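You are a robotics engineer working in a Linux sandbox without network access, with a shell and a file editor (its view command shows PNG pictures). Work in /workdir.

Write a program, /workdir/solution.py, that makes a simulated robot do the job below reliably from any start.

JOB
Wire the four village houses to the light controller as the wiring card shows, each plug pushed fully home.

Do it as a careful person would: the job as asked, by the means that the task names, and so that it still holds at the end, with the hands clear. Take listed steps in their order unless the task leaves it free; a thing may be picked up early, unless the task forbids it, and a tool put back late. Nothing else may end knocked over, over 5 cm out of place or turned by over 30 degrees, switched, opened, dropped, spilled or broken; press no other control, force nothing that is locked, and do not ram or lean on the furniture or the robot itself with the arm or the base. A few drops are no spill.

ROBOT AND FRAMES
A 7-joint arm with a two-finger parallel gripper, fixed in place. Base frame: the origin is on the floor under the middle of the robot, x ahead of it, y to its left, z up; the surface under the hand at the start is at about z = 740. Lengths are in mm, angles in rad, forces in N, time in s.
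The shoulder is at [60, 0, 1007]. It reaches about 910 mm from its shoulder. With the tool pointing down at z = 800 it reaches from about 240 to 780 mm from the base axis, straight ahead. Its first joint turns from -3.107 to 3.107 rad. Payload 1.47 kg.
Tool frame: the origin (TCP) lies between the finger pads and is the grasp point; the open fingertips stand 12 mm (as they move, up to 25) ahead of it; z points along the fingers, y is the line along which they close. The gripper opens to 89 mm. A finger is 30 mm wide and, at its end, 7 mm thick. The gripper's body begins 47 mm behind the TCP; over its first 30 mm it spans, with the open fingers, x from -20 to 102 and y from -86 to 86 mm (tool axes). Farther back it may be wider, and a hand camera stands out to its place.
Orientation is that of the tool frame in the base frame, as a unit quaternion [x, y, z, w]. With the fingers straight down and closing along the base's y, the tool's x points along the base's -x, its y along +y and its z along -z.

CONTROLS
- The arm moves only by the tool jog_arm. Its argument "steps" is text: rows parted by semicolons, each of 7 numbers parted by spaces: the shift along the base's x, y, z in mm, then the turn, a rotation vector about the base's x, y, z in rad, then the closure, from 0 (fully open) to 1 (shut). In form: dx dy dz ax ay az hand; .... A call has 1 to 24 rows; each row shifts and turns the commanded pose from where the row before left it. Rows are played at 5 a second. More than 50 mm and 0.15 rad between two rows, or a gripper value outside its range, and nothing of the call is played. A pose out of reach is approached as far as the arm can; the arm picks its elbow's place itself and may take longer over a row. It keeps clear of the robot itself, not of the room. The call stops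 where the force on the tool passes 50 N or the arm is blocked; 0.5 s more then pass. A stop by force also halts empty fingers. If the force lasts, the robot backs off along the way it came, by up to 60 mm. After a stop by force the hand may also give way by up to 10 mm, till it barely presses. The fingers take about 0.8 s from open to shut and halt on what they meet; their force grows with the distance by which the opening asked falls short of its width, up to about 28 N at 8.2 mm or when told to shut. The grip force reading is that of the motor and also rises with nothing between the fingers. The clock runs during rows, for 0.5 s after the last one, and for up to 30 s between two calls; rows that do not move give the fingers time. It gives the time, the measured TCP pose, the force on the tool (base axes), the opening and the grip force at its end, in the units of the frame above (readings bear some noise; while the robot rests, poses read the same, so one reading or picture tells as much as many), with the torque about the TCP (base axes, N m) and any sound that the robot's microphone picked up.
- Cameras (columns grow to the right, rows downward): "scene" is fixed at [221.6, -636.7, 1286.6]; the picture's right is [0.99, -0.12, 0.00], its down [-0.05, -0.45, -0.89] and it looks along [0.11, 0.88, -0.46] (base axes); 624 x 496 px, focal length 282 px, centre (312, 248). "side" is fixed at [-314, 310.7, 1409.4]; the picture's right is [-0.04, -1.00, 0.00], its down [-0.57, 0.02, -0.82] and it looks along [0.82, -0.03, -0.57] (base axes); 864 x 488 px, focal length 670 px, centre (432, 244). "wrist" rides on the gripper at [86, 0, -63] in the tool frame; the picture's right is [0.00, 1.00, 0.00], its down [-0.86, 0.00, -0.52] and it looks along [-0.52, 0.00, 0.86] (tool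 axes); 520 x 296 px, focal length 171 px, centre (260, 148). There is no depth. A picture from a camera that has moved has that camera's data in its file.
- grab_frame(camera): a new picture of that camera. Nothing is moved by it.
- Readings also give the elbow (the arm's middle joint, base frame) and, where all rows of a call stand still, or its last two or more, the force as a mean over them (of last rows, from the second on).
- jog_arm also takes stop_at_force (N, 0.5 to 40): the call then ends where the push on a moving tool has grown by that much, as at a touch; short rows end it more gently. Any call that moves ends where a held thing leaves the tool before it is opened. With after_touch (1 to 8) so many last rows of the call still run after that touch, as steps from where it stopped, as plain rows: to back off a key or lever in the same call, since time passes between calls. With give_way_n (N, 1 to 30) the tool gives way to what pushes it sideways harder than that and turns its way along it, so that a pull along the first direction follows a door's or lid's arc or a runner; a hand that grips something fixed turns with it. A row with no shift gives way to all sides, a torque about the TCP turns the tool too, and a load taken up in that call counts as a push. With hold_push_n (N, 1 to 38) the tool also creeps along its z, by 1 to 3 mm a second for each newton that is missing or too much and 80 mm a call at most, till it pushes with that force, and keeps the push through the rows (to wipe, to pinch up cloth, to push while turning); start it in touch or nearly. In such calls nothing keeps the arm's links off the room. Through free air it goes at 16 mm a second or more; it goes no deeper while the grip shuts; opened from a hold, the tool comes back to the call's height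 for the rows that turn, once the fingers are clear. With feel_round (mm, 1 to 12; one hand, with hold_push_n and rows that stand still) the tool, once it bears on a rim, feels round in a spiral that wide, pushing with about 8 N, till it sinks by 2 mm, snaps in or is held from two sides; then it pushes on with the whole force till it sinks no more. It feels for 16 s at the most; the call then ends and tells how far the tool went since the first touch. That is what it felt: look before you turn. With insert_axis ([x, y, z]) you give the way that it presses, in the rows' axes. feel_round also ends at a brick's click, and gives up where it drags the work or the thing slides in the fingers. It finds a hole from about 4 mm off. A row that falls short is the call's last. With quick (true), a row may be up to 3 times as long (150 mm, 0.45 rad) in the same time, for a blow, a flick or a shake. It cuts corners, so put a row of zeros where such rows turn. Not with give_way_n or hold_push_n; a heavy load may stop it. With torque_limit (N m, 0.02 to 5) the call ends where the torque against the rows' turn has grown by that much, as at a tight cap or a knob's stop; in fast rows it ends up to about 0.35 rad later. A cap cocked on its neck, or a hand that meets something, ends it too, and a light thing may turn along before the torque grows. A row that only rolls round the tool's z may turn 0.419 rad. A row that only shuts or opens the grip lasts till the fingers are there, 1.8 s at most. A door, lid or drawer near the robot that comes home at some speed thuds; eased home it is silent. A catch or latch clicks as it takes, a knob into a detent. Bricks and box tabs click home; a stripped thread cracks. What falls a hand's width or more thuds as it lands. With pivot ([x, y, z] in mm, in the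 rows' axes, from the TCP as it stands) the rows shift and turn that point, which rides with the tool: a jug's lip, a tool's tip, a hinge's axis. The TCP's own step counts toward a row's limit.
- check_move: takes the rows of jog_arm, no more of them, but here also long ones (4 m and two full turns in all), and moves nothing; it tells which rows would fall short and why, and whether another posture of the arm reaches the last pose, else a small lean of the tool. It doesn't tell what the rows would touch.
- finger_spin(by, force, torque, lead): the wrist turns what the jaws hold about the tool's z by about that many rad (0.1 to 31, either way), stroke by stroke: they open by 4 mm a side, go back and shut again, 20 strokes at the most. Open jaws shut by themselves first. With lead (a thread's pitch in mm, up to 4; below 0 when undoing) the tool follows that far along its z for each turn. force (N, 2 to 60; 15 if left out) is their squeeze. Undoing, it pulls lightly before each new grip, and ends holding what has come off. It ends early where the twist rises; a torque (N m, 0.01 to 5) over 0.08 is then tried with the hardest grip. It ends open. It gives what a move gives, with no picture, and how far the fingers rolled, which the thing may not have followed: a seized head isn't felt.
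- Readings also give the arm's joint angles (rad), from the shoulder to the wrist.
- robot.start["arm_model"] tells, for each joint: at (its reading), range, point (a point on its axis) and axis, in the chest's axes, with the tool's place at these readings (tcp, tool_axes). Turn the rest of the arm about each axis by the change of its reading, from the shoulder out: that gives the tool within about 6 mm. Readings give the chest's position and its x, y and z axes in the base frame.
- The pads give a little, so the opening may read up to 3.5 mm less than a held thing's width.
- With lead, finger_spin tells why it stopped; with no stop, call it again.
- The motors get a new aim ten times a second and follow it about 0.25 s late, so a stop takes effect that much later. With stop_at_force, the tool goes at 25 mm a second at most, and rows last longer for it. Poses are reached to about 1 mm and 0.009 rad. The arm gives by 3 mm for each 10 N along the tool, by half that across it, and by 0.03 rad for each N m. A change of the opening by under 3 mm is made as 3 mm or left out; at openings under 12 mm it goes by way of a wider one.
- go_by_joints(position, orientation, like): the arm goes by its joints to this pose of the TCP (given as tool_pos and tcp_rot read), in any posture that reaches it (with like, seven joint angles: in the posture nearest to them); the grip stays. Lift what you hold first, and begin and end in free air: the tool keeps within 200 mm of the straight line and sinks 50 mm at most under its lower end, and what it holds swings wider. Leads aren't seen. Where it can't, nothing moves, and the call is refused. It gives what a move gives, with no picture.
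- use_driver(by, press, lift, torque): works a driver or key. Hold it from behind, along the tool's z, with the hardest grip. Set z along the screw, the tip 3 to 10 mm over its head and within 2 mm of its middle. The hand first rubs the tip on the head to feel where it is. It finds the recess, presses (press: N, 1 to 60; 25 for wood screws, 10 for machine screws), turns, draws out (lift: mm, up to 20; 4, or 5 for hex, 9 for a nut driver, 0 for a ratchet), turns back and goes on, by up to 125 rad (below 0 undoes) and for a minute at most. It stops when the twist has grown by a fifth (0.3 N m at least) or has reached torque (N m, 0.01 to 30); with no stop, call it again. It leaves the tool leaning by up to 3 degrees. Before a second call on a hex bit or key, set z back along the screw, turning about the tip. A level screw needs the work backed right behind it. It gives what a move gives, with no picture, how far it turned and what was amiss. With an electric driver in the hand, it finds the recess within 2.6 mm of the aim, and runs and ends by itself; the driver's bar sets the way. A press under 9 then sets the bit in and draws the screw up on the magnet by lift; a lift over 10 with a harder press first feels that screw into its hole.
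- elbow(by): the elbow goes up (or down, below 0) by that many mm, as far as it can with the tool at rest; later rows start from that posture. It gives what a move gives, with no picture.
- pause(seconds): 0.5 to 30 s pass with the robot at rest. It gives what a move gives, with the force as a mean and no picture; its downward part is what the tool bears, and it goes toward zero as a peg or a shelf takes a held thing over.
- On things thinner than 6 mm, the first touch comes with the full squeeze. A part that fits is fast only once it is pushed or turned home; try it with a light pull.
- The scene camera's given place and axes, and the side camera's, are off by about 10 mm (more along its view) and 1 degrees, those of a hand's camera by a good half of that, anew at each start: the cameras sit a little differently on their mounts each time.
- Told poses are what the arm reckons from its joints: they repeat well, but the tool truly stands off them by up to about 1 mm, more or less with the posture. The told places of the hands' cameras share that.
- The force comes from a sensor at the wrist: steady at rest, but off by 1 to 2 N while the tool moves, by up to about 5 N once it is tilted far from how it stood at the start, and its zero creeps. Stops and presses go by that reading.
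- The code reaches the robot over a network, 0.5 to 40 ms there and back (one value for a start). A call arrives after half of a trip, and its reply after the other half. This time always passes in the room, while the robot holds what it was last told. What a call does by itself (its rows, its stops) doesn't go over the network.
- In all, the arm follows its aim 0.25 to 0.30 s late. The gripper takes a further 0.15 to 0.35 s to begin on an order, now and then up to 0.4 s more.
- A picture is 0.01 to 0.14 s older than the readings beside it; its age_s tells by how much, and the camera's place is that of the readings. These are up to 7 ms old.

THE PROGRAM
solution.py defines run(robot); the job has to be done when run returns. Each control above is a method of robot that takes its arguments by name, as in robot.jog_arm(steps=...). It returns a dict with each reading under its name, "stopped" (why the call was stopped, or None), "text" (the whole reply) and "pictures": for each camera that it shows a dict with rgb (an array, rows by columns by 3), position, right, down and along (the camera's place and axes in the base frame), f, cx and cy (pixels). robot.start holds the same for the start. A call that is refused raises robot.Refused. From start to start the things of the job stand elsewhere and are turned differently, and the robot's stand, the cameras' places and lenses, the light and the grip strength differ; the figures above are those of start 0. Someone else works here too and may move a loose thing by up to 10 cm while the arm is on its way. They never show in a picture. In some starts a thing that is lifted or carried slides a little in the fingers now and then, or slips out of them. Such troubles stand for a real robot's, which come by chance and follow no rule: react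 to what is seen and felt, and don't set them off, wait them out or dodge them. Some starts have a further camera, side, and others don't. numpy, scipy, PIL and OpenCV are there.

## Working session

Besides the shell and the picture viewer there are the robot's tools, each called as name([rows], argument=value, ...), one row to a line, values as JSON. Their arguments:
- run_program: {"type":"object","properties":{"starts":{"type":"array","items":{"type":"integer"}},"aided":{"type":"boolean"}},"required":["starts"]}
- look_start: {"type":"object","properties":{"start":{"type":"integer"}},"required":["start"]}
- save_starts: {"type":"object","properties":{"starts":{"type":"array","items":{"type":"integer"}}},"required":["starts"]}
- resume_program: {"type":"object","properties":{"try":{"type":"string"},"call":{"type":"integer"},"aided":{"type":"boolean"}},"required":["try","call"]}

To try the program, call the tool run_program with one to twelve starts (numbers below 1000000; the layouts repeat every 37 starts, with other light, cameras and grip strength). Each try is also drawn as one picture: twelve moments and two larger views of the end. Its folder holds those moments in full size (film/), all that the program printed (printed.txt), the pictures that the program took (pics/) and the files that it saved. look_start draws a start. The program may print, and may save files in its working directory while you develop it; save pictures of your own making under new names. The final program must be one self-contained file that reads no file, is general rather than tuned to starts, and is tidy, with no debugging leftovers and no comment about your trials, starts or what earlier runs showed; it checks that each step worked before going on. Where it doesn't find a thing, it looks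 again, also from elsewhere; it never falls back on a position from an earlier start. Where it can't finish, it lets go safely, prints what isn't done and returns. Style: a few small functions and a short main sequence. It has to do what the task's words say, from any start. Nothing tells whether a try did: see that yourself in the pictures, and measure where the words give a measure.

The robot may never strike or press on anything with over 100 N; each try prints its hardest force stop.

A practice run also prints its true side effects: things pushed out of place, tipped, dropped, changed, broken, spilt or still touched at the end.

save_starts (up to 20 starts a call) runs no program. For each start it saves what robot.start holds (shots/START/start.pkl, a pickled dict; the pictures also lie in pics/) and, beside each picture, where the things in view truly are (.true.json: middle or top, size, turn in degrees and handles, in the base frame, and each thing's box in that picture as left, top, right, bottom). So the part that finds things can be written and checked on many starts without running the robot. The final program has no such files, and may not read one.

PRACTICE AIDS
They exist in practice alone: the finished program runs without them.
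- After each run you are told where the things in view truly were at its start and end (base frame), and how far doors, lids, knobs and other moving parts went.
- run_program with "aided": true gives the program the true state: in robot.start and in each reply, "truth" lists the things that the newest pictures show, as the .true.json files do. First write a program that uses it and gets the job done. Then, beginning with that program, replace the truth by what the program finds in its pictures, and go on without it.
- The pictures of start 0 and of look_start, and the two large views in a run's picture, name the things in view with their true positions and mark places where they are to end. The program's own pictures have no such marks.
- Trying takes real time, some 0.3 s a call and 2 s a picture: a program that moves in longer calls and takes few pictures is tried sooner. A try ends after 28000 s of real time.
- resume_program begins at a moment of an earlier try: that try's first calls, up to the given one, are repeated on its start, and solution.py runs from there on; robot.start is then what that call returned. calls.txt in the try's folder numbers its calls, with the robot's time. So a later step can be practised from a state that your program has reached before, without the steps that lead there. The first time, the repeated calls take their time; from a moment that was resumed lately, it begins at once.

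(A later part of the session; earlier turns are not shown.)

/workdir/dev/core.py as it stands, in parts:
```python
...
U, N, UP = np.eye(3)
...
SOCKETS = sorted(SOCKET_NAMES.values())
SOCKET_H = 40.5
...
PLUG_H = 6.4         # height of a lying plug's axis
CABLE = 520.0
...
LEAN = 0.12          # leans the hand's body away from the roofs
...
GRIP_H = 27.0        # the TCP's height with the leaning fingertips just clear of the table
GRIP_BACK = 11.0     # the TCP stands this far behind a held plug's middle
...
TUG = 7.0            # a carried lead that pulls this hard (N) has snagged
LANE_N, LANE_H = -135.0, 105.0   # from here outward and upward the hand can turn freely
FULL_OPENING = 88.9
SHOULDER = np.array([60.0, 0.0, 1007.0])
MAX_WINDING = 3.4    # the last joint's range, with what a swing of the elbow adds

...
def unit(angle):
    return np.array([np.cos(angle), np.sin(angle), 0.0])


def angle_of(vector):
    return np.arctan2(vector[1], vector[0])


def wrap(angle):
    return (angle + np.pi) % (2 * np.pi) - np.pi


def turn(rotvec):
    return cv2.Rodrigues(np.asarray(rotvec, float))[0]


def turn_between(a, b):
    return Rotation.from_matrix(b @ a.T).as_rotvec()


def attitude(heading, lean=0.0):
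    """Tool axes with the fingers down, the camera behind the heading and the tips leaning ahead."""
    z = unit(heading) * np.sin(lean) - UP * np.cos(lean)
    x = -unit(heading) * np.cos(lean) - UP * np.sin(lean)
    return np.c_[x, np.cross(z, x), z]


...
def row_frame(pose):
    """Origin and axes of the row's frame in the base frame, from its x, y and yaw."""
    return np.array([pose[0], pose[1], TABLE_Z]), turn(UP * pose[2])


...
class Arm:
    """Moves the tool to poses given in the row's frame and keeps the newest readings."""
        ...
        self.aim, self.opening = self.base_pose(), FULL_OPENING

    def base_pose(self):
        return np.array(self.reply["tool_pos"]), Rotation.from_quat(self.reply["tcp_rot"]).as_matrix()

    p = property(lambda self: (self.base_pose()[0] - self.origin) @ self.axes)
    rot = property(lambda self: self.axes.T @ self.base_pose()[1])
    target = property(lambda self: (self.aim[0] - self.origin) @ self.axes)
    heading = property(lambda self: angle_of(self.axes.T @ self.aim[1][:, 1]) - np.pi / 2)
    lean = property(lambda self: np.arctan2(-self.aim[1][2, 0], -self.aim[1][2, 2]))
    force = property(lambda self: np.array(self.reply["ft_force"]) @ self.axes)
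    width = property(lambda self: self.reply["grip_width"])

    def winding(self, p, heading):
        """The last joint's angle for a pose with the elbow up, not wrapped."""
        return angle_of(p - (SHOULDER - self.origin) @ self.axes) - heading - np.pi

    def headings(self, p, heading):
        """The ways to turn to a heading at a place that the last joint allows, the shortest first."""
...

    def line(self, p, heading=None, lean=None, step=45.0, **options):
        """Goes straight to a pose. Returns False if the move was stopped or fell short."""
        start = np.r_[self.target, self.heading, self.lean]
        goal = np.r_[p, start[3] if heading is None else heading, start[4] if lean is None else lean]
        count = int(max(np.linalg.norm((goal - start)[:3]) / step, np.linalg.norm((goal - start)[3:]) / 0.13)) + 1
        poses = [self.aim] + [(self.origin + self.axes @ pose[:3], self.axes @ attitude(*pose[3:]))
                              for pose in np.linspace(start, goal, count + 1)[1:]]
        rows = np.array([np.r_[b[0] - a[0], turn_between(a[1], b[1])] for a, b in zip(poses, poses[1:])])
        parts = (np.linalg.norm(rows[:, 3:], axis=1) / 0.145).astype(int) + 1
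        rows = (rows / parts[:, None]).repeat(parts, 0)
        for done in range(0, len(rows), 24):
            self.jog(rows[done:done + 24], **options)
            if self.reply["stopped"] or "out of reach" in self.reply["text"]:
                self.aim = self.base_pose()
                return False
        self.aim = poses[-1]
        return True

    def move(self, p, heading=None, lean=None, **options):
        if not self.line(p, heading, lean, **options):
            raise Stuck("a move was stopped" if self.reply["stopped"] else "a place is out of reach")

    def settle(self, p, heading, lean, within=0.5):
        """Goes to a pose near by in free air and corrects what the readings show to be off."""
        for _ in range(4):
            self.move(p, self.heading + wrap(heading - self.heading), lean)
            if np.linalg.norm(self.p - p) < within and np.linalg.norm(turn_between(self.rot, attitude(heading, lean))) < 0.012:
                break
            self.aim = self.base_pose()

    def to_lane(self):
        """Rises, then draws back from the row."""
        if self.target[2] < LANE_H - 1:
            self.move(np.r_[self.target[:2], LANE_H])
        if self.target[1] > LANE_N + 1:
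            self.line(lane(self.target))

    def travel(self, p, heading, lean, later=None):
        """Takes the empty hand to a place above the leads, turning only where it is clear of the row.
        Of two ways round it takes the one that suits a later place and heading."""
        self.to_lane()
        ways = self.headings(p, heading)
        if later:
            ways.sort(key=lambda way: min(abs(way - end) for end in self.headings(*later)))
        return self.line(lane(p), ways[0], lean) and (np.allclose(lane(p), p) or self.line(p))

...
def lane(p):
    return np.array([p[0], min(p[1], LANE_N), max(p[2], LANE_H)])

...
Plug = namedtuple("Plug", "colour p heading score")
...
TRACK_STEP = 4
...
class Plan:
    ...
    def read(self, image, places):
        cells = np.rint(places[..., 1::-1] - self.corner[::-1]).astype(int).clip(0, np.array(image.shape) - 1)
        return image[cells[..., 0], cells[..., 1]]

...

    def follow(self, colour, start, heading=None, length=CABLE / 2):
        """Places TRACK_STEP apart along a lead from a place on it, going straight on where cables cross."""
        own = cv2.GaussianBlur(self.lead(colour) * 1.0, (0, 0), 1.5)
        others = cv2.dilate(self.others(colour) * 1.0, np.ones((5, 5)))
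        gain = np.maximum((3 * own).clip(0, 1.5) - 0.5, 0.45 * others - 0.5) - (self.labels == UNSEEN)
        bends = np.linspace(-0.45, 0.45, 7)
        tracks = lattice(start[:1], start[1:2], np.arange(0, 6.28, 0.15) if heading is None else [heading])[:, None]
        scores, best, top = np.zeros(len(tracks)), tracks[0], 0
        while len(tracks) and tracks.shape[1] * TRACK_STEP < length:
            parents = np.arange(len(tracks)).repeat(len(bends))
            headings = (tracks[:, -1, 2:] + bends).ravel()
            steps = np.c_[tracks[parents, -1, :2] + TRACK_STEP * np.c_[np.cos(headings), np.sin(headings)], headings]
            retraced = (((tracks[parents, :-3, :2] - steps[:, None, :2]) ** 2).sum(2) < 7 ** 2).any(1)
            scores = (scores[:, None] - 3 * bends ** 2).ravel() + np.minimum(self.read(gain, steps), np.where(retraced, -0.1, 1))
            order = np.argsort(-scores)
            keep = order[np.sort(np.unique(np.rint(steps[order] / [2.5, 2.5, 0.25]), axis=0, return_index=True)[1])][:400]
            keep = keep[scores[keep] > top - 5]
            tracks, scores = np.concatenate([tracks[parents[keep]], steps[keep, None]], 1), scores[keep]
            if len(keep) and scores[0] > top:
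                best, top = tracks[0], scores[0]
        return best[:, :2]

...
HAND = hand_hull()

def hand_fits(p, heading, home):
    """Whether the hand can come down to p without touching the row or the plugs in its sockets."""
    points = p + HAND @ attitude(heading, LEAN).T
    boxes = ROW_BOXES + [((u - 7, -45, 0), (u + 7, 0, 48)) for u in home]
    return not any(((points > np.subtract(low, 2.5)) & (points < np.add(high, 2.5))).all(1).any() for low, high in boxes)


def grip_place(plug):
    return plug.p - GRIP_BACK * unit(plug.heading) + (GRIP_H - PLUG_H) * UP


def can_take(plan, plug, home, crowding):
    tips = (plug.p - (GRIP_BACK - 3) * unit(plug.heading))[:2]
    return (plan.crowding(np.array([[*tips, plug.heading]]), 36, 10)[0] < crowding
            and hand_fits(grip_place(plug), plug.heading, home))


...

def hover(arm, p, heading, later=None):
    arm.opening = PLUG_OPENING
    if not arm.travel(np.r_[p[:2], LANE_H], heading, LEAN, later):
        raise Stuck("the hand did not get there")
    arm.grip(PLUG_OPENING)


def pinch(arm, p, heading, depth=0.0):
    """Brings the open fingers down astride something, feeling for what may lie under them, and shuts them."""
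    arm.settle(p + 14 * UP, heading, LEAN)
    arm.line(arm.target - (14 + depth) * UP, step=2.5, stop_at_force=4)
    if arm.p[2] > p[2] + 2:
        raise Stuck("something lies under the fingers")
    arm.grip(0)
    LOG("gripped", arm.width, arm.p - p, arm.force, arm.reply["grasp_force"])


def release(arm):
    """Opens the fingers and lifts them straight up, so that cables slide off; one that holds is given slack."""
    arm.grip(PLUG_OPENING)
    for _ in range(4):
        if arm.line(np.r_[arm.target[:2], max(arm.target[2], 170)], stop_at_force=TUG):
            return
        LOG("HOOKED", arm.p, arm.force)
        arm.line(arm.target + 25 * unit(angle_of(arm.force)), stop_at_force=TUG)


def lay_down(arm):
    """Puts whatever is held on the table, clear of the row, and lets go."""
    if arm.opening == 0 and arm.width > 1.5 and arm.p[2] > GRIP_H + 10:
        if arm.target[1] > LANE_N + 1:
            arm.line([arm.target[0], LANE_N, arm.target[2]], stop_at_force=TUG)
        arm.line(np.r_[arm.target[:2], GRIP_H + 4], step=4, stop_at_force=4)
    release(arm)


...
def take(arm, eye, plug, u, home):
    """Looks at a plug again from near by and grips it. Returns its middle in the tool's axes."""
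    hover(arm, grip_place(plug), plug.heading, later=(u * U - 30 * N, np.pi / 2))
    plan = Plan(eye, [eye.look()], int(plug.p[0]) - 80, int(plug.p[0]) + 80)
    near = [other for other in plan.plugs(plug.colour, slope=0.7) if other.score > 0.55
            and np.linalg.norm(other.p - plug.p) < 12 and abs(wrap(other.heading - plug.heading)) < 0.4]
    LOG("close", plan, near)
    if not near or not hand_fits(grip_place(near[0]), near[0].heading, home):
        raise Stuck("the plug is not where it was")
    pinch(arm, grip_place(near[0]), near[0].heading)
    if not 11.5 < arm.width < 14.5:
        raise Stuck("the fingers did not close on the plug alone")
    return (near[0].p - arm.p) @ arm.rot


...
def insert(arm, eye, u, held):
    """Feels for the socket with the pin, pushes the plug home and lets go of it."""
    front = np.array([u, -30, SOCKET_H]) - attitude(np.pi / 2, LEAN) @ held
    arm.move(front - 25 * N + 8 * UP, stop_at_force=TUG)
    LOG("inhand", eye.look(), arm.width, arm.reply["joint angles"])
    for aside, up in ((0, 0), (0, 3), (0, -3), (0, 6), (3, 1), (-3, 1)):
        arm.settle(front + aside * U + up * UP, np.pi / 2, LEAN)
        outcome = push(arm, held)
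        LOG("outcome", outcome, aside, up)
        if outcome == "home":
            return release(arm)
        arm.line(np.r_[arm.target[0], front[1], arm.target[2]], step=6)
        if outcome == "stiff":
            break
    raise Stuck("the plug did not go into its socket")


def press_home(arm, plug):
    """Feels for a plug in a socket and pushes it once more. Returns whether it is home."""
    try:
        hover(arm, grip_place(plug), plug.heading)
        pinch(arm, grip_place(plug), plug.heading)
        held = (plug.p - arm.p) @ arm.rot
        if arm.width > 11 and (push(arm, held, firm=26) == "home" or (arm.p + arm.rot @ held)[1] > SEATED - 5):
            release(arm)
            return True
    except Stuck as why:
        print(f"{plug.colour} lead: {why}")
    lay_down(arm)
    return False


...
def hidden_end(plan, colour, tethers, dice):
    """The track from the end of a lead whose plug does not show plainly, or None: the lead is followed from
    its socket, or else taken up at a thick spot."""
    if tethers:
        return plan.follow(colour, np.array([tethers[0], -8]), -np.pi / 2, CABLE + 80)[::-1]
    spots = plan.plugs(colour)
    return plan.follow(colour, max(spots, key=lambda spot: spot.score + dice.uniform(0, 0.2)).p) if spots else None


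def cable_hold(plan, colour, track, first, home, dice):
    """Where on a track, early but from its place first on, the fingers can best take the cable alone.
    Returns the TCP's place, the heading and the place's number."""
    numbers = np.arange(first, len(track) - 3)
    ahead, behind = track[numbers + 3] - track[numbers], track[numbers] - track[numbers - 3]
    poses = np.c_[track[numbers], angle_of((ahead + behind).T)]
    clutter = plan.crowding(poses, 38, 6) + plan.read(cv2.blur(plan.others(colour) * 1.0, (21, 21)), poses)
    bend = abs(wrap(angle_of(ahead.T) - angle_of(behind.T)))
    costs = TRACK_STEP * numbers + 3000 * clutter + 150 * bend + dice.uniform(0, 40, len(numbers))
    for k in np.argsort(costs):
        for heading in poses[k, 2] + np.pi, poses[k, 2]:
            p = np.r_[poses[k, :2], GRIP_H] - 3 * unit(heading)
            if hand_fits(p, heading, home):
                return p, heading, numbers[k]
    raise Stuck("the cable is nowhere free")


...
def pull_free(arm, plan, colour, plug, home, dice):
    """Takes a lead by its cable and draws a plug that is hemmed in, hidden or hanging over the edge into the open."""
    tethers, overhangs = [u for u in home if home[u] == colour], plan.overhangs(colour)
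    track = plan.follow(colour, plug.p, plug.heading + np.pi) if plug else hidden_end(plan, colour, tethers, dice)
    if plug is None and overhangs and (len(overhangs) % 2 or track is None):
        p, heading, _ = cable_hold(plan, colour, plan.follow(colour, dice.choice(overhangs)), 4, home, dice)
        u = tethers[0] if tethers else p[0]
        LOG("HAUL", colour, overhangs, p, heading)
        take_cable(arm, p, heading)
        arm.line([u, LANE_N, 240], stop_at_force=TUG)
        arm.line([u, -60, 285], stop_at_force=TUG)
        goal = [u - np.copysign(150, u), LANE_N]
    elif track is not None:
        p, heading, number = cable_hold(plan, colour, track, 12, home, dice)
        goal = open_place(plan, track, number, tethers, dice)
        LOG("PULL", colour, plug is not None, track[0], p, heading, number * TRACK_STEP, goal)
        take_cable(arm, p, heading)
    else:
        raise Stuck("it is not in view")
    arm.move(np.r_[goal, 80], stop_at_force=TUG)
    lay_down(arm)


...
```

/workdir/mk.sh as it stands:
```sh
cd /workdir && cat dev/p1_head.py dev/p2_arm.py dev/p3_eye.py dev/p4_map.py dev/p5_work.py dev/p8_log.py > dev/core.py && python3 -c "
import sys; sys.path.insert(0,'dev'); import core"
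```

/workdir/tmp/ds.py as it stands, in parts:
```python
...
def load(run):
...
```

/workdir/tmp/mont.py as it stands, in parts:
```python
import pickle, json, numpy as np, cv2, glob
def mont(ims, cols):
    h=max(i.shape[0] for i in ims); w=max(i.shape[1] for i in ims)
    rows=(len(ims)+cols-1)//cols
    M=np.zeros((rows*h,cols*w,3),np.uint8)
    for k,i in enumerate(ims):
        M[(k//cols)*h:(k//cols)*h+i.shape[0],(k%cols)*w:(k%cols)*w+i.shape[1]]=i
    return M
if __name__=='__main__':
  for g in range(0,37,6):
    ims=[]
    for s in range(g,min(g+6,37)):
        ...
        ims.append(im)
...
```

```bash
cd /workdir && ls shots/13 shots/13/pics; python3 - <<'E'
import json,glob
for f in glob.glob('shots/13/pics/*.true.json'):
    d=json.load(open(f)); d=d if isinstance(d,list) else d.get('things',d)
    print(f,[(t['name'],t.get('centre') or t.get('middle')) for t in d])
E
```

```text
shots/13:
pics
start.pkl

shots/13/pics:
000_scene.json
000_scene.png
000_scene.true.json
000_side.json
000_side.png
000_side.true.json
000_wrist.json
000_wrist.png
000_wrist.true.json
shots/13/pics/000_wrist.true.json [('white lead', [290.0, 484.0, 742.0]), ('white plug', [331.0, 337.0, 746.0]), ('white plug', [371.0, 355.0, 746.0]), ('green lead', [574.0, 190.0, 742.0]), ('green plug', [420.0, 197.0, 746.0]), ('green plug', [431.0, 240.0, 746.0]), ('red lead', [414.0, 490.0, 742.0]), ('red plug', [455.0, 353.0, 746.0]), ('red plug', [499.0, 360.0, 746.0]), ('blue lead', [590.0, 87.0, 743.0]), ('blue plug', [504.0, 210.0, 750.0]), ('blue plug', [541.0, 235.0, 747.0])]
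shots/13/pics/000_side.true.json [('white lead', [290.0, 484.0, 742.0]), ('white plug', [331.0, 337.0, 746.0]), ('white plug', [371.0, 355.0, 746.0]), ('green lead', [574.0, 190.0, 742.0]), ('green plug', [420.0, 197.0, 746.0]), ('green plug', [431.0, 240.0, 746.0]), ('red lead', [414.0, 490.0, 742.0]), ('red plug', [455.0, 353.0, 746.0]), ('red plug', [499.0, 360.0, 746.0]), ('blue lead', [590.0, 87.0, 743.0]), ('blue plug', [504.0, 210.0, 750.0]), ('blue plug', [541.0, 235.0, 747.0])]
shots/13/pics/000_scene.true.json [('white lead', [290.0, 484.0, 742.0]), ('white plug', [331.0, 337.0, 746.0]), ('white plug', [371.0, 355.0, 746.0]), ('green lead', [574.0, 190.0, 742.0]), ('green plug', [420.0, 197.0, 746.0]), ('green plug', [431.0, 240.0, 746.0]), ('red lead', [414.0, 490.0, 742.0]), ('red plug', [455.0, 353.0, 746.0]), ('red plug', [499.0, 360.0, 746.0]), ('blue lead', [590.0, 87.0, 743.0]), ('blue plug', [504.0, 210.0, 750.0]), ('blue plug', [541.0, 235.0, 747.0])]
```

```bash
cd /workdir && for r in 90 100 75 85; do echo == $r; grep -v "  push\|inhand\|turn by\|close\|outcome home 0 0\|^card" runs/017_start$r/log.txt | sed 's/np.int64//g' | cut -c1-170 | sed 's/^seats.*/seats/' | awk '/^plan/{p=$0;next} /^GO/{g=$0; pp=p; next} /^gripped/{gr=$0; next} {if(g!=""&&/^STUCK/){print pp; print g}; if(/^PULL|^HAUL/){print p}; print; g=""}'; done
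```

```text
== 90
plan 008_plan b(181,-69,-152|0.89) b(159,-29,-155|0.89) r(-74,-130,-12|0.92) r(-63,-88,-11|0.86) w(-65,-205,27|0.87) w(-44,-242,20|0.80) 159.10
PULL blue True [180.7 -68.6] [232.6 -47.   27. ] 0.05 60 [ 280. -150.]
STUCK blue something lies under the fingers [232.6 -45.8  29.1] [0.  0.  0.7] 21.90 173.90
seats
plan 010_plan b(180,-68,-152|0.93) b(158,-30,-152|0.90) r(-65,-88,-12|0.91) r(-75,-131,-12|0.84) w(-47,-243,20|0.86) w(-67,-205,27|0.83) 207.30
PULL blue True [157.8 -30.3] [387.  -15.6  27. ] 3.15 232 [ 340. -240.]
STUCK blue the hand did not get there [ 386.1 -134.   105. ] [0.1 0.1 0.2] 21.60 212.90
HOOKED [ 385.4 -135.9  116.1] [0.1 0.4 0. ]
HOOKED [ 384.1 -136.8  127.5] [0.2 0.4 0.1]
HOOKED [ 382.9 -137.4  137.2] [0.1 0.3 0.1]
HOOKED [ 381.  -138.6  147.6] [0.1 0.4 0.1]
seats
plan 012_plan b(159,-30,-152|0.92) b(180,-69,-152|0.92) r(-65,-88,-12|0.89) r(-75,-130,-10|0.87) w(-68,-206,28|0.89) w(-47,-243,21|0.82) 245.30
PULL blue True [180.4 -68.8] [238.8 -48.3  27. ] 3.18 60 [ 300. -135.]
STUCK blue the fingers missed the cable [238.9 -48.4  28.6] [0.1 0.4 0.2] 1.10 258.70
seats
plan 014_plan b(179,-70,-155|0.92) b(159,-30,-152|0.90) r(-65,-88,-12|0.88) r(-74,-130,-12|0.88) w(-47,-243,21|0.83) w(-67,-205,27|0.85) 293.20
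PULL blue True [158.6 -30. ] [360.5 -14.1  27. ] 3.15 204 [ 340. -240.]
STUCK blue the hand did not get there [ 359.8 -110.5  105.1] [0.2 0.4 0.1] 21.90 299.30
HOOKED [ 359.2 -111.6  126.7] [ 0.2  0.5 -0.2]
HOOKED [ 357.1 -112.4  137. ] [0.2 0.2 0.1]
HOOKED [ 356. -115.  147.] [ 0.2  0.2 -0.3]
HOOKED [ 354.5 -116.7  158.5] [ 0.2  0.4 -0.1]
seats
plan 016_plan b(179,-69,-155|0.93) b(158,-30,-152|0.90) r(-65,-88,-12|0.91) r(-74,-131,-12|0.85) w(-48,-243,21|0.83) w(-68,-206,27|0.84) 332.90
PULL blue True [178.7 -69.2] [226.7 -52.3  27. ] 3.42 48 [ 220. -180.]
plan 023_plan b(178,-209,-139|0.91) b(158,-30,-152|0.73) w(-46,-242,18|0.84) w(-61,-204,31|0.74) 489.20
GO white [ -60.8 -204.     6.4] -278.00
STUCK white the plug could not be carried to its socket [ -71.4 -209.9  105.5] [ 0.1  0.3 -0.6] 12.70 527.40
seats
PRESS 278.00 -29
plan 026_plan b(177,-209,-137|0.94) b(158,-30,-152|0.69) w(-47,-243,22|0.90) w(-65,-203,31|0.91) 585.40
PULL white True [ -64.6 -203.3] [-149.9 -253.4   27. ] 0.54 96 [-320. -165.]
plan 036_plan b(154,-29,126|0.76) 791.80
PULL blue True [153.9 -29. ] [ 176.1 -122.5   27. ] 1.30 100 [ 220. -210.]
seats
PRESS -69.00 -17
home {-163.0: 'green', 69.0: 'green', -69.0: 'red', 163.0: 'red', -278.0: 'white', -23.0: 'white', 23.0: 'blue', 278.0: 'blue'}
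== 100
plan 011_plan b(84,-117,140|0.91) w(12,-233,-2|0.90) w(62,-130,-3|0.89) g(183,-211,-157|0.91) g(201,-249,-148|0.89) 221.10
PULL blue True [  84.2 -116.9] [ 174.3 -181.    27. ] 2.70 108 [ 240. -150.]
plan 018_plan w(63,-128,-3|0.89) g(177,-255,-138|0.90) g(152,-213,-157|0.87) 365.70
PULL white True [  62.7 -127.8] [ -32.1 -127.3   27. ] 0.10 92 [-100. -225.]
plan 025_plan g(126,-197,75|0.80) 531.70
PULL green True [ 125.9 -196.9] [ 104.  -246.4   27. ] 0.88 52 [ -80. -210.]
STUCK green a place is out of reach [ -18.9 -222.3   79.8] [ 0.7 -0.3 -0.1] 3.20 553.30
HOOKED [ -18.9 -222.8   82.9] [ 0.2 -0.1  0.4]
HOOKED [   5.2 -231.   122.5] [ 0.8 -0.1 -0.5]
seats
seats
home {-69.0: 'red', 163.0: 'red', 278.0: 'blue', 23.0: 'blue', -23.0: 'white', -278.0: 'white', -163.0: 'green', 69.0: 'green'}
== 75
plan 007_plan b(77,-62,-149|0.93) b(101,-99,-148|0.93) r(-91,-32,160|0.90) w(-110,-240,0|0.91) w(-111,-196,1|0.92) g(159,-221,-152|0.93) g(139,-182,-152|0.93) 116.10
PULL red True [-91.3 -31.8] [-35.8 -59.5  27. ] 2.37 60 [  20. -135.]
plan 014_plan b(72,-63,-131|0.87) w(-110,-240,-0|0.93) w(-111,-196,2|0.85) g(142,-178,-156|0.92) g(169,-236,-137|0.94) 263.50
PULL blue True [ 71.5 -63.1] [235.6 -43.7  27. ] 2.05 200 [ 160. -165.]
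plan 015_plan b(39,-16,135|0.74) w(-109,-240,0|0.91) w(-111,-196,3|0.86) g(133,-183,-155|0.91) g(169,-236,-137|0.93) 307.20
PULL blue False [ 56.4 -28.2] [ 41.8 -60.3  27. ] 2.46 124 [ -40. -195.]
STUCK blue a move was stopped [ 40.7 -60.1  48.7] [-0.9  0.8 -4.3] 2.40 324.60
seats
PRESS 23.00 -21
plan 017_plan b(217,-153,1|0.75) b(30,-16,132|0.73) b(109,-106,-27|0.66) w(-109,-239,1|0.90) w(-111,-195,2|0.87) g(133,-183,-156|0.92) g(168,-236,-137|0.93) 393.80
PULL blue True [ 216.5 -153. ] [ 140.8 -134.4   27. ] 5.70 76 [ -60. -225.]
STUCK blue a move was stopped [   7.6 -190.8   81.6] [ 1.2  4.2 -1. ] 3.10 418.20
seats
plan 019_plan b(54,-19,82|0.85) b(37,-147,-96|0.75) b(84,-247,-53|0.75) b(42,-80,88|0.71) w(-109,-240,1|0.91) w(-111,-196,1|0.89) g(134,-183,-159|0.93) g(169,-236,-137|0.
PULL blue True [ 53.7 -19.4] [  40.  -117.4   27. ] 1.46 96 [-120. -225.]
STUCK blue a move was stopped [  27.6 -119.    79.4] [-0.3  4.5 -3.1] 3.10 468.90
seats
plan 021_plan b(51,-28,86|0.83) w(-108,-239,2|0.91) w(-110,-195,0|0.88) g(133,-183,-158|0.91) g(169,-236,-137|0.91) 510.10
PULL blue True [ 51.3 -27.6] [  39.1 -101.4   27. ] 1.34 72 [ -80. -225.]
STUCK blue a move was stopped [ 36.5 -99.9  56.7] [-1.3  4.2 -2.9] 3.10 525.90
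seats
plan 035_plan b(25,-134,-98|0.73) 790.60
GO blue [  24.5 -134.5    6.4] 278.00
STUCK blue the plug is not where it was [  26.5 -124.2  105.2] [ 0.5 -0.1  0.2] 21.70 798.10
seats
plan 038_plan b(31,-137,-109|0.69) b(67,-37,74|0.75) 829.10
PULL blue True [  30.8 -136.9] [ 47.  -88.6  27. ] 4.39 48 [ 240. -180.]
STUCK blue something lies under the fingers [ 45.9 -87.2  34.1] [0.2 0.1 2.2] 21.70 841.50
seats
plan 040_plan b(71,-32,61|0.90) 875.00
PULL blue True [ 71.5 -32.5] [ 36.6 -94.4  27. ] 1.06 68 [ 160. -240.]
STUCK blue a move was stopped [ 37.8 -97.6  79.6] [-1.1  2.4 -2.4] 3.10 897.80
seats
plan 042_plan b(75,-40,65|0.79) b(32,-108,67|0.68) 937.50
PULL blue True [ 75.2 -39.6] [  -8.8 -211.1   27. ] 1.88 200 [ -80. -255.]
outcome blocked 0 0
outcome blocked 0 3
outcome blocked 0 -3
outcome blocked 0 6
outcome blocked 3 1
outcome blocked -3 1
STUCK blue the plug did not go into its socket [274.3 -41.7  65.6] [ 0.6 -0.1 -0.1] 12.90 1064.40
seats
seats
home {163.0: 'red', -69.0: 'red', 23.0: 'blue', 69.0: 'green', -163.0: 'green', -278.0: 'white', -23.0: 'white', 278.0: 'blue'}
== 85
plan 008_plan b(52,-58,151|0.81) b(82,-24,151|0.71) r(-25,-90,26|0.86) r(-46,-53,29|0.87) w(-127,-240,-8|0.91) w(-123,-208,-7|0.87) 163.30
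PULL blue True [ 52.4 -58.2] [107.6 -88.5  27. ] 2.64 60 [ 160. -150.]
plan 012_plan b(77,-27,145|0.69) r(-44,-59,29|0.91) r(-24,-97,27|0.88) w(-125,-247,-8|0.90) w(-122,-215,-7|0.86) 262.40
PULL blue True [ 76.6 -26.5] [118.3 -55.9  27. ] 2.50 48 [ 260. -135.]
plan 025_plan w(-17,-224,-59|0.78) 530.90
PULL white True [ -17.3 -224.3] [-135.8 -179.    27. ] 0.77 172 [-260. -150.]
STUCK white a move was stopped [-163.6 -169.2   80.6] [ 2.7  2.7 -0.5] 3.20 547.20
seats
plan 027_plan w(-18,-223,-59|0.86) 583.90
PULL white True [ -17.8 -223.1] [-57.6 -77.4  27. ] 0.76 192 [-240. -135.]
STUCK white something lies under the fingers [-57.6 -76.2  30.8] [-0.9 -0.1  2.2] 22.00 594.80
seats
PRESS -69.00 -17
plan 029_plan w(-18,-221,-63|0.89) 661.10
PULL white True [ -17.7 -221.4] [-57.4 -78.2  27. ] 0.71 192 [-240. -135.]
STUCK white something lies under the fingers [-57.5 -77.9  30.6] [-0.9  0.1  2.1] 22.30 670.50
seats
PRESS -69.00 -16
plan 031_plan w(-18,-222,-64|0.88) 727.40
PULL white True [ -17.7 -221.9] [-151.5 -147.3   27. ] 0.54 188 [-240. -135.]
STUCK white a move was stopped [-166.1 -142.9   79.6] [ 2.5  2.5 -0.7] 3.20 743.40
seats
PRESS -69.00 -17
plan 033_plan w(-17,-227,-63|0.88) 814.70
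PULL white True [ -17.3 -227.4] [-159.5 -144.9   27. ] 0.40 192 [-240. -150.]
STUCK white a move was stopped [-168.5 -143.5   80. ] [ 2.   2.1 -0.9] 2.90 835.90
seats
plan 035_plan w(-18,-221,-62|0.87) 871.50
PULL white True [ -17.8 -221.3] [-178.3 -101.    27. ] 0.06 212 [-240. -135.]
outcome blocked 0 0
outcome blocked 0 3
outcome home 0 -3
seats
home {-163.0: 'green', 69.0: 'green', 23.0: 'blue', 278.0: 'blue', -69.0: 'red', 163.0: 'red', -23.0: 'white', -278.0: 'white'}
```

```bash
cd /workdir && python3 - <<'E'
import cv2,glob,sys; sys.path.insert(0,'tmp')
from mont import mont
ims=[]
for r,ks in (('75',(2,11,14,15,17,19,21,35,38,40,42,43)),('85',(18,22,25,27,35,36))):
    for k in ks:
        f=[f for f in sorted(glob.glob(f'runs/017_start{r}/*_plan.png')) if int(f.split('/')[-1][:3])>=k][0]
        im=cv2.imread(f)[:,200:900]; im=cv2.resize(im,None,fx=.76,fy=.76,interpolation=cv2.INTER_AREA); cv2.putText(im,r+':'+f.split('/')[-1][:3],(3,14),0,.5,(255,0,255),1); ims.append(cv2.copyMakeBorder(im,0,3,0,3,cv2.BORDER_CONSTANT))
cv2.imwrite('tmp/a.png',mont(ims,3))
E
```

```text
(no output)
```

View /workdir/tmp/a.png

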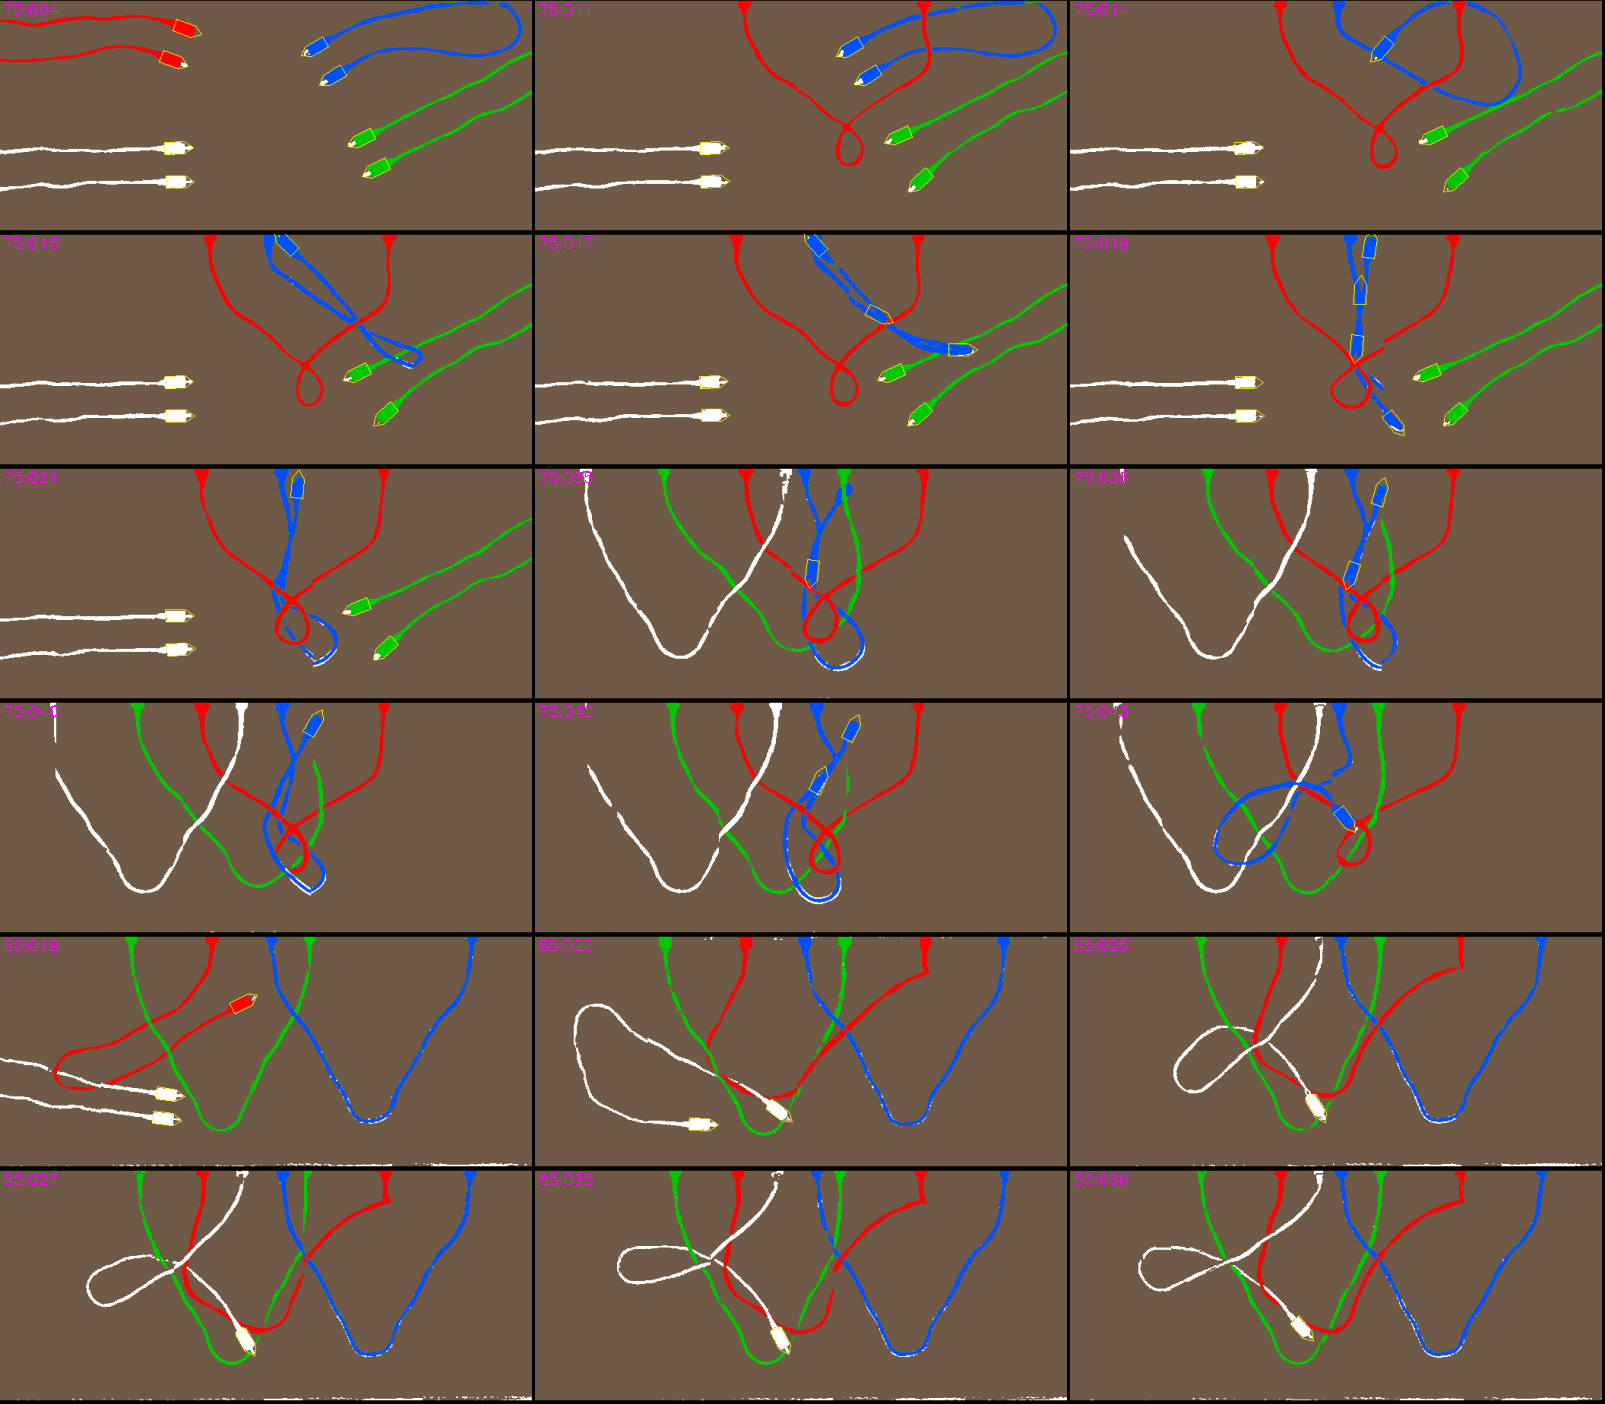

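```bash
cd /workdir && python3 - <<'E'
import pickle,numpy as np,glob,collections,re
st=pickle.load(open('shots/0/start.pkl','rb')); print(st['arm_model']['range'])
L=pickle.load(open('runs/017_start100/calls.pkl','rb'))
for i,(n,kw,r) in enumerate(L):
    if isinstance(r,dict) and 530<r['t']<575 and n!='grab_frame':
        print(i+1,n,r['t'],r['tool_pos'],r['joint angles'],(re.findall('out of reach.*',r['text']) or [''])[0][:260])
C=collections.Counter()
for d in sorted(glob.glob('runs/017*')):
    for n,kw,r in pickle.load(open(d+'/calls.pkl','rb')):
        if isinstance(r,str): C['REF '+r[:80]]+=1
        elif 'out of reach' in r['text']: C[d[9:]+' '+re.sub(r'[\d.]+','#',re.findall('out of reach.*',r['text'])[0])[45:150]]+=1
for k,v in sorted(C.items()): print(v,k)
E
```

```text
[[-3.05433, 3.05433], [-2.02458, 2.05949], [-3.05433, 3.05433], [-0.05236, 3.15905], [-3.05433, 3.05433], [-1.65806, 3.10669], [-3.05433, 3.05433]]Traceback (most recent call last):
  File "<stdin>", line 5, in <module>
KeyError: 't'
```

```bash
cd /workdir && python3 - <<'E'
import pickle,numpy as np,glob,collections,re
L=pickle.load(open('runs/017_start100/calls.pkl','rb'))
for i,(n,kw,r) in enumerate(L):
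    if isinstance(r,dict) and n!='grab_frame' and 530<r['t']<575 :
        print(i+1,n,r['t'],r['tool_pos'],r['joint angles'],(re.findall('out of reach.*',r['text']) or [''])[0][40:260])
C=collections.Counter()
for d in sorted(glob.glob('runs/017*')):
    for n,kw,r in pickle.load(open(d+'/calls.pkl','rb')):
        if isinstance(r,str): C['REF '+r[:80]]+=1
        elif 'out of reach' in r.get('text',''): C[re.sub(r'rows? [\d, ]+','',re.sub(r'\d+\.\d+','#',re.findall('out of reach.*',r['text'])[0]))[45:150]]+=1
for k,v in sorted(C.items()): print(v,k)
E
```

```text
340 jog_arm 530.7 [642.2, 122.4, 934.6] [0.949, 0.449, -0.771, 1.754, 0.065, 0.901, 1.004] 
342 elbow 531.7 [641.4, 123.0, 934.8] [0.813, 0.398, -0.604, 1.758, -0.045, 0.897, 1.075] rm can: row 1
343 jog_arm 537.2 [479.7, 147.6, 844.1] [1.775, 0.293, -1.419, 2.403, 0.457, 0.614, 3.061] 
344 jog_arm 538.4 [479.8, 148.0, 844.0] [1.773, 0.295, -1.415, 2.403, 0.456, 0.616, 3.061] 
345 jog_arm 539.3 [480.2, 148.3, 780.8] [1.484, 0.476, -1.075, 2.391, 0.799, 0.529, 2.822] 
346 jog_arm 540.0 [478.7, 147.8, 780.3] [1.487, 0.473, -1.077, 2.398, 0.801, 0.524, 2.82] 
347 jog_arm 540.8 [479.0, 147.9, 781.9] [1.485, 0.469, -1.08, 2.393, 0.794, 0.538, 2.822] 
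348 jog_arm 541.5 [479.0, 148.7, 780.3] [1.489, 0.475, -1.075, 2.396, 0.799, 0.525, 2.822] 
349 jog_arm 543.5 [479.1, 148.4, 766.8] [1.431, 0.503, -1.009, 2.389, 0.853, 0.503, 2.786] 
350 jog_arm 545.1 [479.1, 148.4, 766.8] [1.431, 0.501, -1.009, 2.389, 0.853, 0.501, 2.784] 
351 jog_arm 547.7 [478.3, 148.0, 820.1] [1.71, 0.468, -1.339, 2.393, 0.738, 0.642, 2.864] 
352 jog_arm 553.3 [408.9, 251.9, 819.8] [2.119, 0.658, -1.459, 2.409, 0.92, 0.764, 3.042] rm can: row 4 (row 4: the arm would meet the robot's body; short by 25.0 mm and 0.0 rad)
353 jog_arm 556.4 [408.9, 252.0, 770.8] [1.976, 0.74, -1.262, 2.396, 1.107, 0.702, 2.932] 
354 jog_arm 558.1 [408.9, 252.0, 770.8] [1.977, 0.74, -1.262, 2.396, 1.107, 0.702, 2.932] 
355 jog_arm 560.8 [408.5, 251.6, 822.9] [2.131, 0.653, -1.473, 2.409, 0.906, 0.766, 3.049] rm can: row 2 (row 2: the arm would meet the robot's body; short by 17.0 mm and 0.0 rad)
356 jog_arm 562.3 [419.7, 228.9, 823.0] [2.093, 0.688, -1.497, 2.419, 0.955, 0.794, 2.957] 
357 jog_arm 564.4 [419.8, 228.8, 862.5] [2.211, 0.616, -1.658, 2.407, 0.792, 0.84, 3.053] rm can: row 1 (row 1: the arm would meet the robot's body; short by 4.0 mm and 0.0 rad)
358 jog_arm 566.0 [434.5, 209.7, 862.1] [2.133, 0.642, -1.646, 2.395, 0.829, 0.86, 2.969] 
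359 jog_arm 568.4 [434.0, 209.4, 910.1] [2.267, 0.602, -1.833, 2.354, 0.684, 0.949, 3.053] 
360 jog_arm 573.7 [597.3, 159.1, 868.8] [1.002, 0.319, -0.702, 2.154, 0.222, 0.428, 0.152] 
413 n: 
175 n: (: the arm is stretched; short by # mm and # rad)
7 n: (: the arm would meet the robot's body; short by # mm and # rad)
```

```bash
cd /workdir && cp -r dev dev_v017 && python3 - <<'E'
def sub(f,pairs):
    s=open(f).read()
    for a,b in pairs:
        assert s.count(a)==1,(f,a,s.count(a))
        s=s.replace(a,b)
    open(f,'w').write(s)
sub('dev/p1_head.py',[('''def attitude(heading, lean=0.0):
    """Tool axes with the fingers down, the camera behind the heading and the tips leaning ahead."""
    z = unit(heading) * np.sin(lean) - UP * np.cos(lean)
    x = -unit(heading) * np.cos(lean) - UP * np.sin(lean)
    return np.c_[x, np.cross(z, x), z]
''','''def attitude(heading, lean=0.0, roll=0.0):
    """Tool axes with the fingers down, the camera behind the heading, the tips leaning ahead and rolled to its left."""
    return turn(UP * heading) @ turn(U * roll) @ turn(-N * lean) * [-1, 1, -1]
'''),
('''SHOULDER = np.array([60.0, 0.0, 1007.0])
''','''
# The arm
SHOULDER = np.array([60.0, 0.0, 1007.0])
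STRETCH = 642.0      # from the shoulder to the wrist, just short of a straight arm
WRIST = (76, 247)    # how far the wrist stands off the tool's axis, and behind the TCP
''')])
sub('dev/p2_arm.py',[('''    heading = property(lambda self: angle_of(self.axes.T @ self.aim[1][:, 1]) - np.pi / 2)
    lean = property(lambda self: np.arctan2(-self.aim[1][2, 0], -self.aim[1][2, 2]))
''','''    shoulder = property(lambda self: (SHOULDER - self.origin) @ self.axes)
    heading = property(lambda self: self.angles()[0])
    up = property(lambda self: -attitude(*self.angles() * [1, 0, 1])[:, 2])   # upward along the fingers' faces
'''),
('''    def winding(self, p, heading):''','''    def angles(self):
        """The commanded heading, lean and roll."""
        heading, roll, pitch = Rotation.from_matrix(self.axes.T @ self.aim[1] * [-1, 1, -1]).as_euler("ZXY")
        return np.array([heading, -pitch, roll])

    def reaches(self, p, rot):
        x, y, z = (self.shoulder - p) @ rot
        return np.hypot(np.hypot(x, y) - WRIST[0], z + WRIST[1]) < STRETCH

    def winding(self, p, heading):'''),
("angle_of(p - (SHOULDER - self.origin) @ self.axes)","angle_of(p - self.shoulder)"),
('''    def line(self, p, heading=None, lean=None, step=45.0, **options):
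        """Goes straight to a pose. Returns False if the move was stopped or fell short."""
        start = np.r_[self.target, self.heading, self.lean]
        goal = np.r_[p, start[3] if heading is None else heading, start[4] if lean is None else lean]
''','''    def line(self, p, heading=None, lean=None, roll=None, step=45.0, **options):
        """Goes straight to a pose; angles left out stay. Returns False if the move was stopped or fell short."""
        start = np.r_[self.target, self.angles()]
        goal = np.r_[p, [old if new is None else new for old, new in zip(start[3:], (heading, lean, roll))]]
'''),
('''    def move(self, p, heading=None, lean=None, **options):
        if not self.line(p, heading, lean, **options):''','''    def move(self, *pose, **options):
        if not self.line(*pose, **options):'''),
('''    def settle(self, p, heading, lean, within=0.5):
        """Goes to a pose near by in free air and corrects what the readings show to be off."""
        for _ in range(4):
            self.move(p, self.heading + wrap(heading - self.heading), lean)
            if np.linalg.norm(self.p - p) < within and np.linalg.norm(turn_between(self.rot, attitude(heading, lean))) < 0.012:
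                break
''','''    def settle(self, p, heading, lean, roll):
        """Goes to a pose near by in free air and corrects what the readings show to be off."""
        for _ in range(4):
            self.move(p, self.heading + wrap(heading - self.heading), lean, roll)
            askew = np.linalg.norm(turn_between(self.rot, attitude(heading, lean, roll)))
            if np.linalg.norm(self.p - p) < 0.5 and askew < 0.012:
                break
'''),
("            self.move(np.r_[self.target[:2], LANE_H])","            self.line(np.r_[self.target[:2], LANE_H], stop_at_force=TUG)"),
("def travel(self, p, heading, lean, later=None):","def travel(self, p, heading, lean, roll=0.0, later=None):"),
("self.line(lane(p), ways[0], lean) and","self.line(lane(p), ways[0], lean, roll) and"),
])
sub('dev/p4_map.py',[("def follow(self, colour, start, heading=None, length=CABLE / 2):","def follow(self, colour, start, heading=None):"),
("tracks.shape[1] * TRACK_STEP < length","tracks.shape[1] * TRACK_STEP < CABLE + 80")])
sub('dev/p5_work.py',[('''def hand_fits(p, heading, home):
    """Whether the hand can come down to p without touching the row or the plugs in its sockets."""
    points = p + HAND @ attitude(heading, LEAN).T
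''','''def hand_fits(arm, p, heading, home):
    """Whether the hand can come down to p without touching the row or the plugs in its sockets."""
    if not arm.reaches(np.r_[p[:2], LANE_H], attitude(heading, LEAN)):
        return False
    points = p + HAND @ attitude(heading, LEAN).T
'''),
('''def grip_place(plug):
    return plug.p - GRIP_BACK * unit(plug.heading) + (GRIP_H - PLUG_H) * UP


def can_take(plan, plug, home, crowding):''','''def roll_at(arm, u):
    """The least roll about the pin that brings a socket well within reach."""
    rolls = np.copysign(np.arange(0, 0.41, 0.05), arm.shoulder[0] - u)
    return next((roll for roll in rolls if arm.reaches([u, 0, LANE_H], attitude(np.pi / 2, LEAN, roll))), rolls[-1])


def grip_place(plug, roll=0.0):
    return plug.p + attitude(plug.heading, 0, roll) @ [GRIP_BACK, 0, PLUG_H - GRIP_H]


def can_take(arm, plan, plug, home, crowding):'''),
("and hand_fits(grip_place(plug), plug.heading, home))","and hand_fits(arm, grip_place(plug), plug.heading, home))"),
("def hover(arm, p, heading, later=None):","def hover(arm, p, heading, roll=0.0, later=None):"),
("heading, LEAN, later):","heading, LEAN, roll, later):"),
("def pinch(arm, p, heading, depth=0.0):","def pinch(arm, p, heading, roll=0.0, depth=0.0):"),
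('''    arm.settle(p + 14 * UP, heading, LEAN)
    arm.line(arm.target - (14 + depth) * UP,''','''    arm.settle(p + 14 * arm.up, heading, LEAN, roll)
    arm.line(arm.target - (14 + depth) * arm.up,'''),
('''        if arm.line(np.r_[arm.target[:2], max(arm.target[2], 170)], stop_at_force=TUG):
            return
''','''        arm.line(arm.target + max(170 - arm.target[2], 0) * arm.up, stop_at_force=TUG)
        if not arm.reply["stopped"]:
            return
'''),
("arm.line([arm.target[0], LANE_N, arm.target[2]], stop_at_force=TUG)","arm.line([arm.target[0], LANE_N, arm.target[2]], roll=0.0, stop_at_force=TUG)"),
("not hand_fits(grip_place(near[0])","not hand_fits(arm, grip_place(near[0])"),
('''    front = np.array([u, -30, SOCKET_H]) - attitude(np.pi / 2, LEAN) @ held
    arm.move(front - 25 * N + 8 * UP, stop_at_force=TUG)
''','''    roll = roll_at(arm, u)
    front = np.array([u, -30, SOCKET_H]) - attitude(np.pi / 2, LEAN, roll) @ held
    arm.move(front - 25 * N + 8 * UP, roll=roll, stop_at_force=TUG)
'''),
("arm.settle(front + aside * U + up * UP, np.pi / 2, LEAN)","arm.settle(front + aside * U + up * UP, np.pi / 2, LEAN, roll)"),
('''    try:
        hover(arm, grip_place(plug), plug.heading)
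        pinch(arm, grip_place(plug), plug.heading)
''','''    roll = roll_at(arm, plug.p[0])
    try:
        hover(arm, grip_place(plug, roll), plug.heading, roll)
        pinch(arm, grip_place(plug, roll), plug.heading, roll)
'''),
("-np.pi / 2, CABLE + 80)[::-1]","-np.pi / 2)[::-1]"),
("def cable_hold(plan, colour, track, first, home, dice):","def cable_hold(arm, plan, colour, track, first, home, dice):"),
('''        for heading in poses[k, 2] + np.pi, poses[k, 2]:
            p = np.r_[poses[k, :2], GRIP_H] - 3 * unit(heading)
            if hand_fits(p, heading, home):
                return p, heading, numbers[k]
''','''        hold = np.r_[poses[k, :2], GRIP_H]
        for heading in sorted(poses[k, 2] + [0, np.pi], key=lambda heading: abs(wrap(arm.winding(hold, heading)))):
            if hand_fits(arm, hold - 3 * unit(heading), heading, home):
                return hold - 3 * unit(heading), heading, numbers[k]
'''),
("cable_hold(plan, colour, plan.follow","cable_hold(arm, plan, colour, plan.follow"),
("cable_hold(plan, colour, track, 12","cable_hold(arm, plan, colour, track, 12"),
("can_take(plan, plug, home,","can_take(arm, plan, plug, home,"),
])
E
sh mk.sh; python3 - <<'E'
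import sys,pickle; sys.path.insert(0,'/workdir/dev')
from core import *
import importlib.util
sp=importlib.util.spec_from_file_location('old','/workdir/dev_v017/core.py'); old=importlib.util.module_from_spec(sp); sp.loader.exec_module(old)
print(abs(attitude(.7,.3)-old.attitude(.7,.3)).max())
class R: start=pickle.load(open('/workdir/shots/0/start.pkl','rb'))
a=Arm(R); fit=pickle.load(open('/workdir/runs/017_start87/final.pkl','rb'))[0]; a.origin,a.axes=row_frame(fit[6:])
a.aim=(a.aim[0],a.axes@attitude(2.9,.85,-.3)); print(np.round(a.angles(),3).tolist(),a.up.round(3).tolist(),a.shoulder)
print([round(roll_at(a,u),2) for u in SOCKETS]); print(attitude(np.pi/2,LEAN,roll_at(a,278))[:,2].round(2).tolist())
pl=Plug('red',np.array([1,2,6.4]),.4,1); print(grip_place(pl)-old.grip_place(pl))
E
grep -n "jog_arm" runs/017_start87/calls.txt | sed -n 170,200p | cut -c1-150
```

```text
1.1102230246251565e-16
[2.9, 0.85, -0.3] [-0.071, -0.287, 0.955] [-138.1 -647.8  267. ]
[np.float64(0.0), np.float64(0.0), np.float64(-0.0), np.float64(-0.0), np.float64(-0.0), np.float64(-0.0), np.float64(-0.0), np.float64(-0.25)]
[0.25, 0.12, -0.96]
[0. 0. 0.]
216:216 353.4 s jog_arm
217:217 359.7 s jog_arm
218:218 365.8 s jog_arm
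219:219 367.5 s jog_arm
220:220 369.0 s jog_arm
223:223 371.4 s jog_arm
224:224 373.0 s jog_arm
225:225 374.5 s jog_arm
228:228 376.3 s jog_arm
229:229 378.6 s jog_arm
230:230 379.4 s jog_arm
232:232 381.0 s jog_arm
233:233 384.2 s jog_arm
235:235 385.7 s jog_arm
237:237 387.1 s jog_arm
239:239 388.4 s jog_arm
241:241 390.6 s jog_arm
243:243 397.2 s jog_arm
244:244 399.1 s jog_arm
246:246 400.4 s jog_arm
247:247 401.1 s jog_arm
248:248 401.9 s jog_arm
249:249 402.6 s jog_arm
250:250 404.4 s jog_arm
251:251 405.9 s jog_arm
252:252 409.6 s jog_arm
253:253 411.7 s jog_arm
254:254 415.4 s jog_arm
256:256 416.5 s jog_arm
257:257 417.3 s jog_arm
258:258 418.0 s jog_arm
```

```bash
cd /workdir && ls runs/017_start99 | grep -v "_plan\|_close\|_inhand"; head -5 runs/017_start99/calls.txt; cat runs/017_start99/printed.txt; ls runs/017_start99/pics | head -8; du -sh runs; df -h . | tail -1
```

```text
001_card.png
030_seats.pkl
030_seats.png
calls.pkl
calls.txt
film
film.png
final.pkl
log.txt
pics
printed.txt
solution.py
1 0.8 s jog_arm
2 4.1 s jog_arm
3 4.1 s grab_frame
4 6.0 s jog_arm
5 6.0 s grab_frame
All eight plugs are home.
real s 1184 calls 441
000_scene.json
000_scene.png
000_side.json
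000_side.png
000_wrist.json
000_wrist.png
003_wrist.json
003_wrist.png
1.3G	runs
/dev/vda        252G  3.2G   78G   4% /
```

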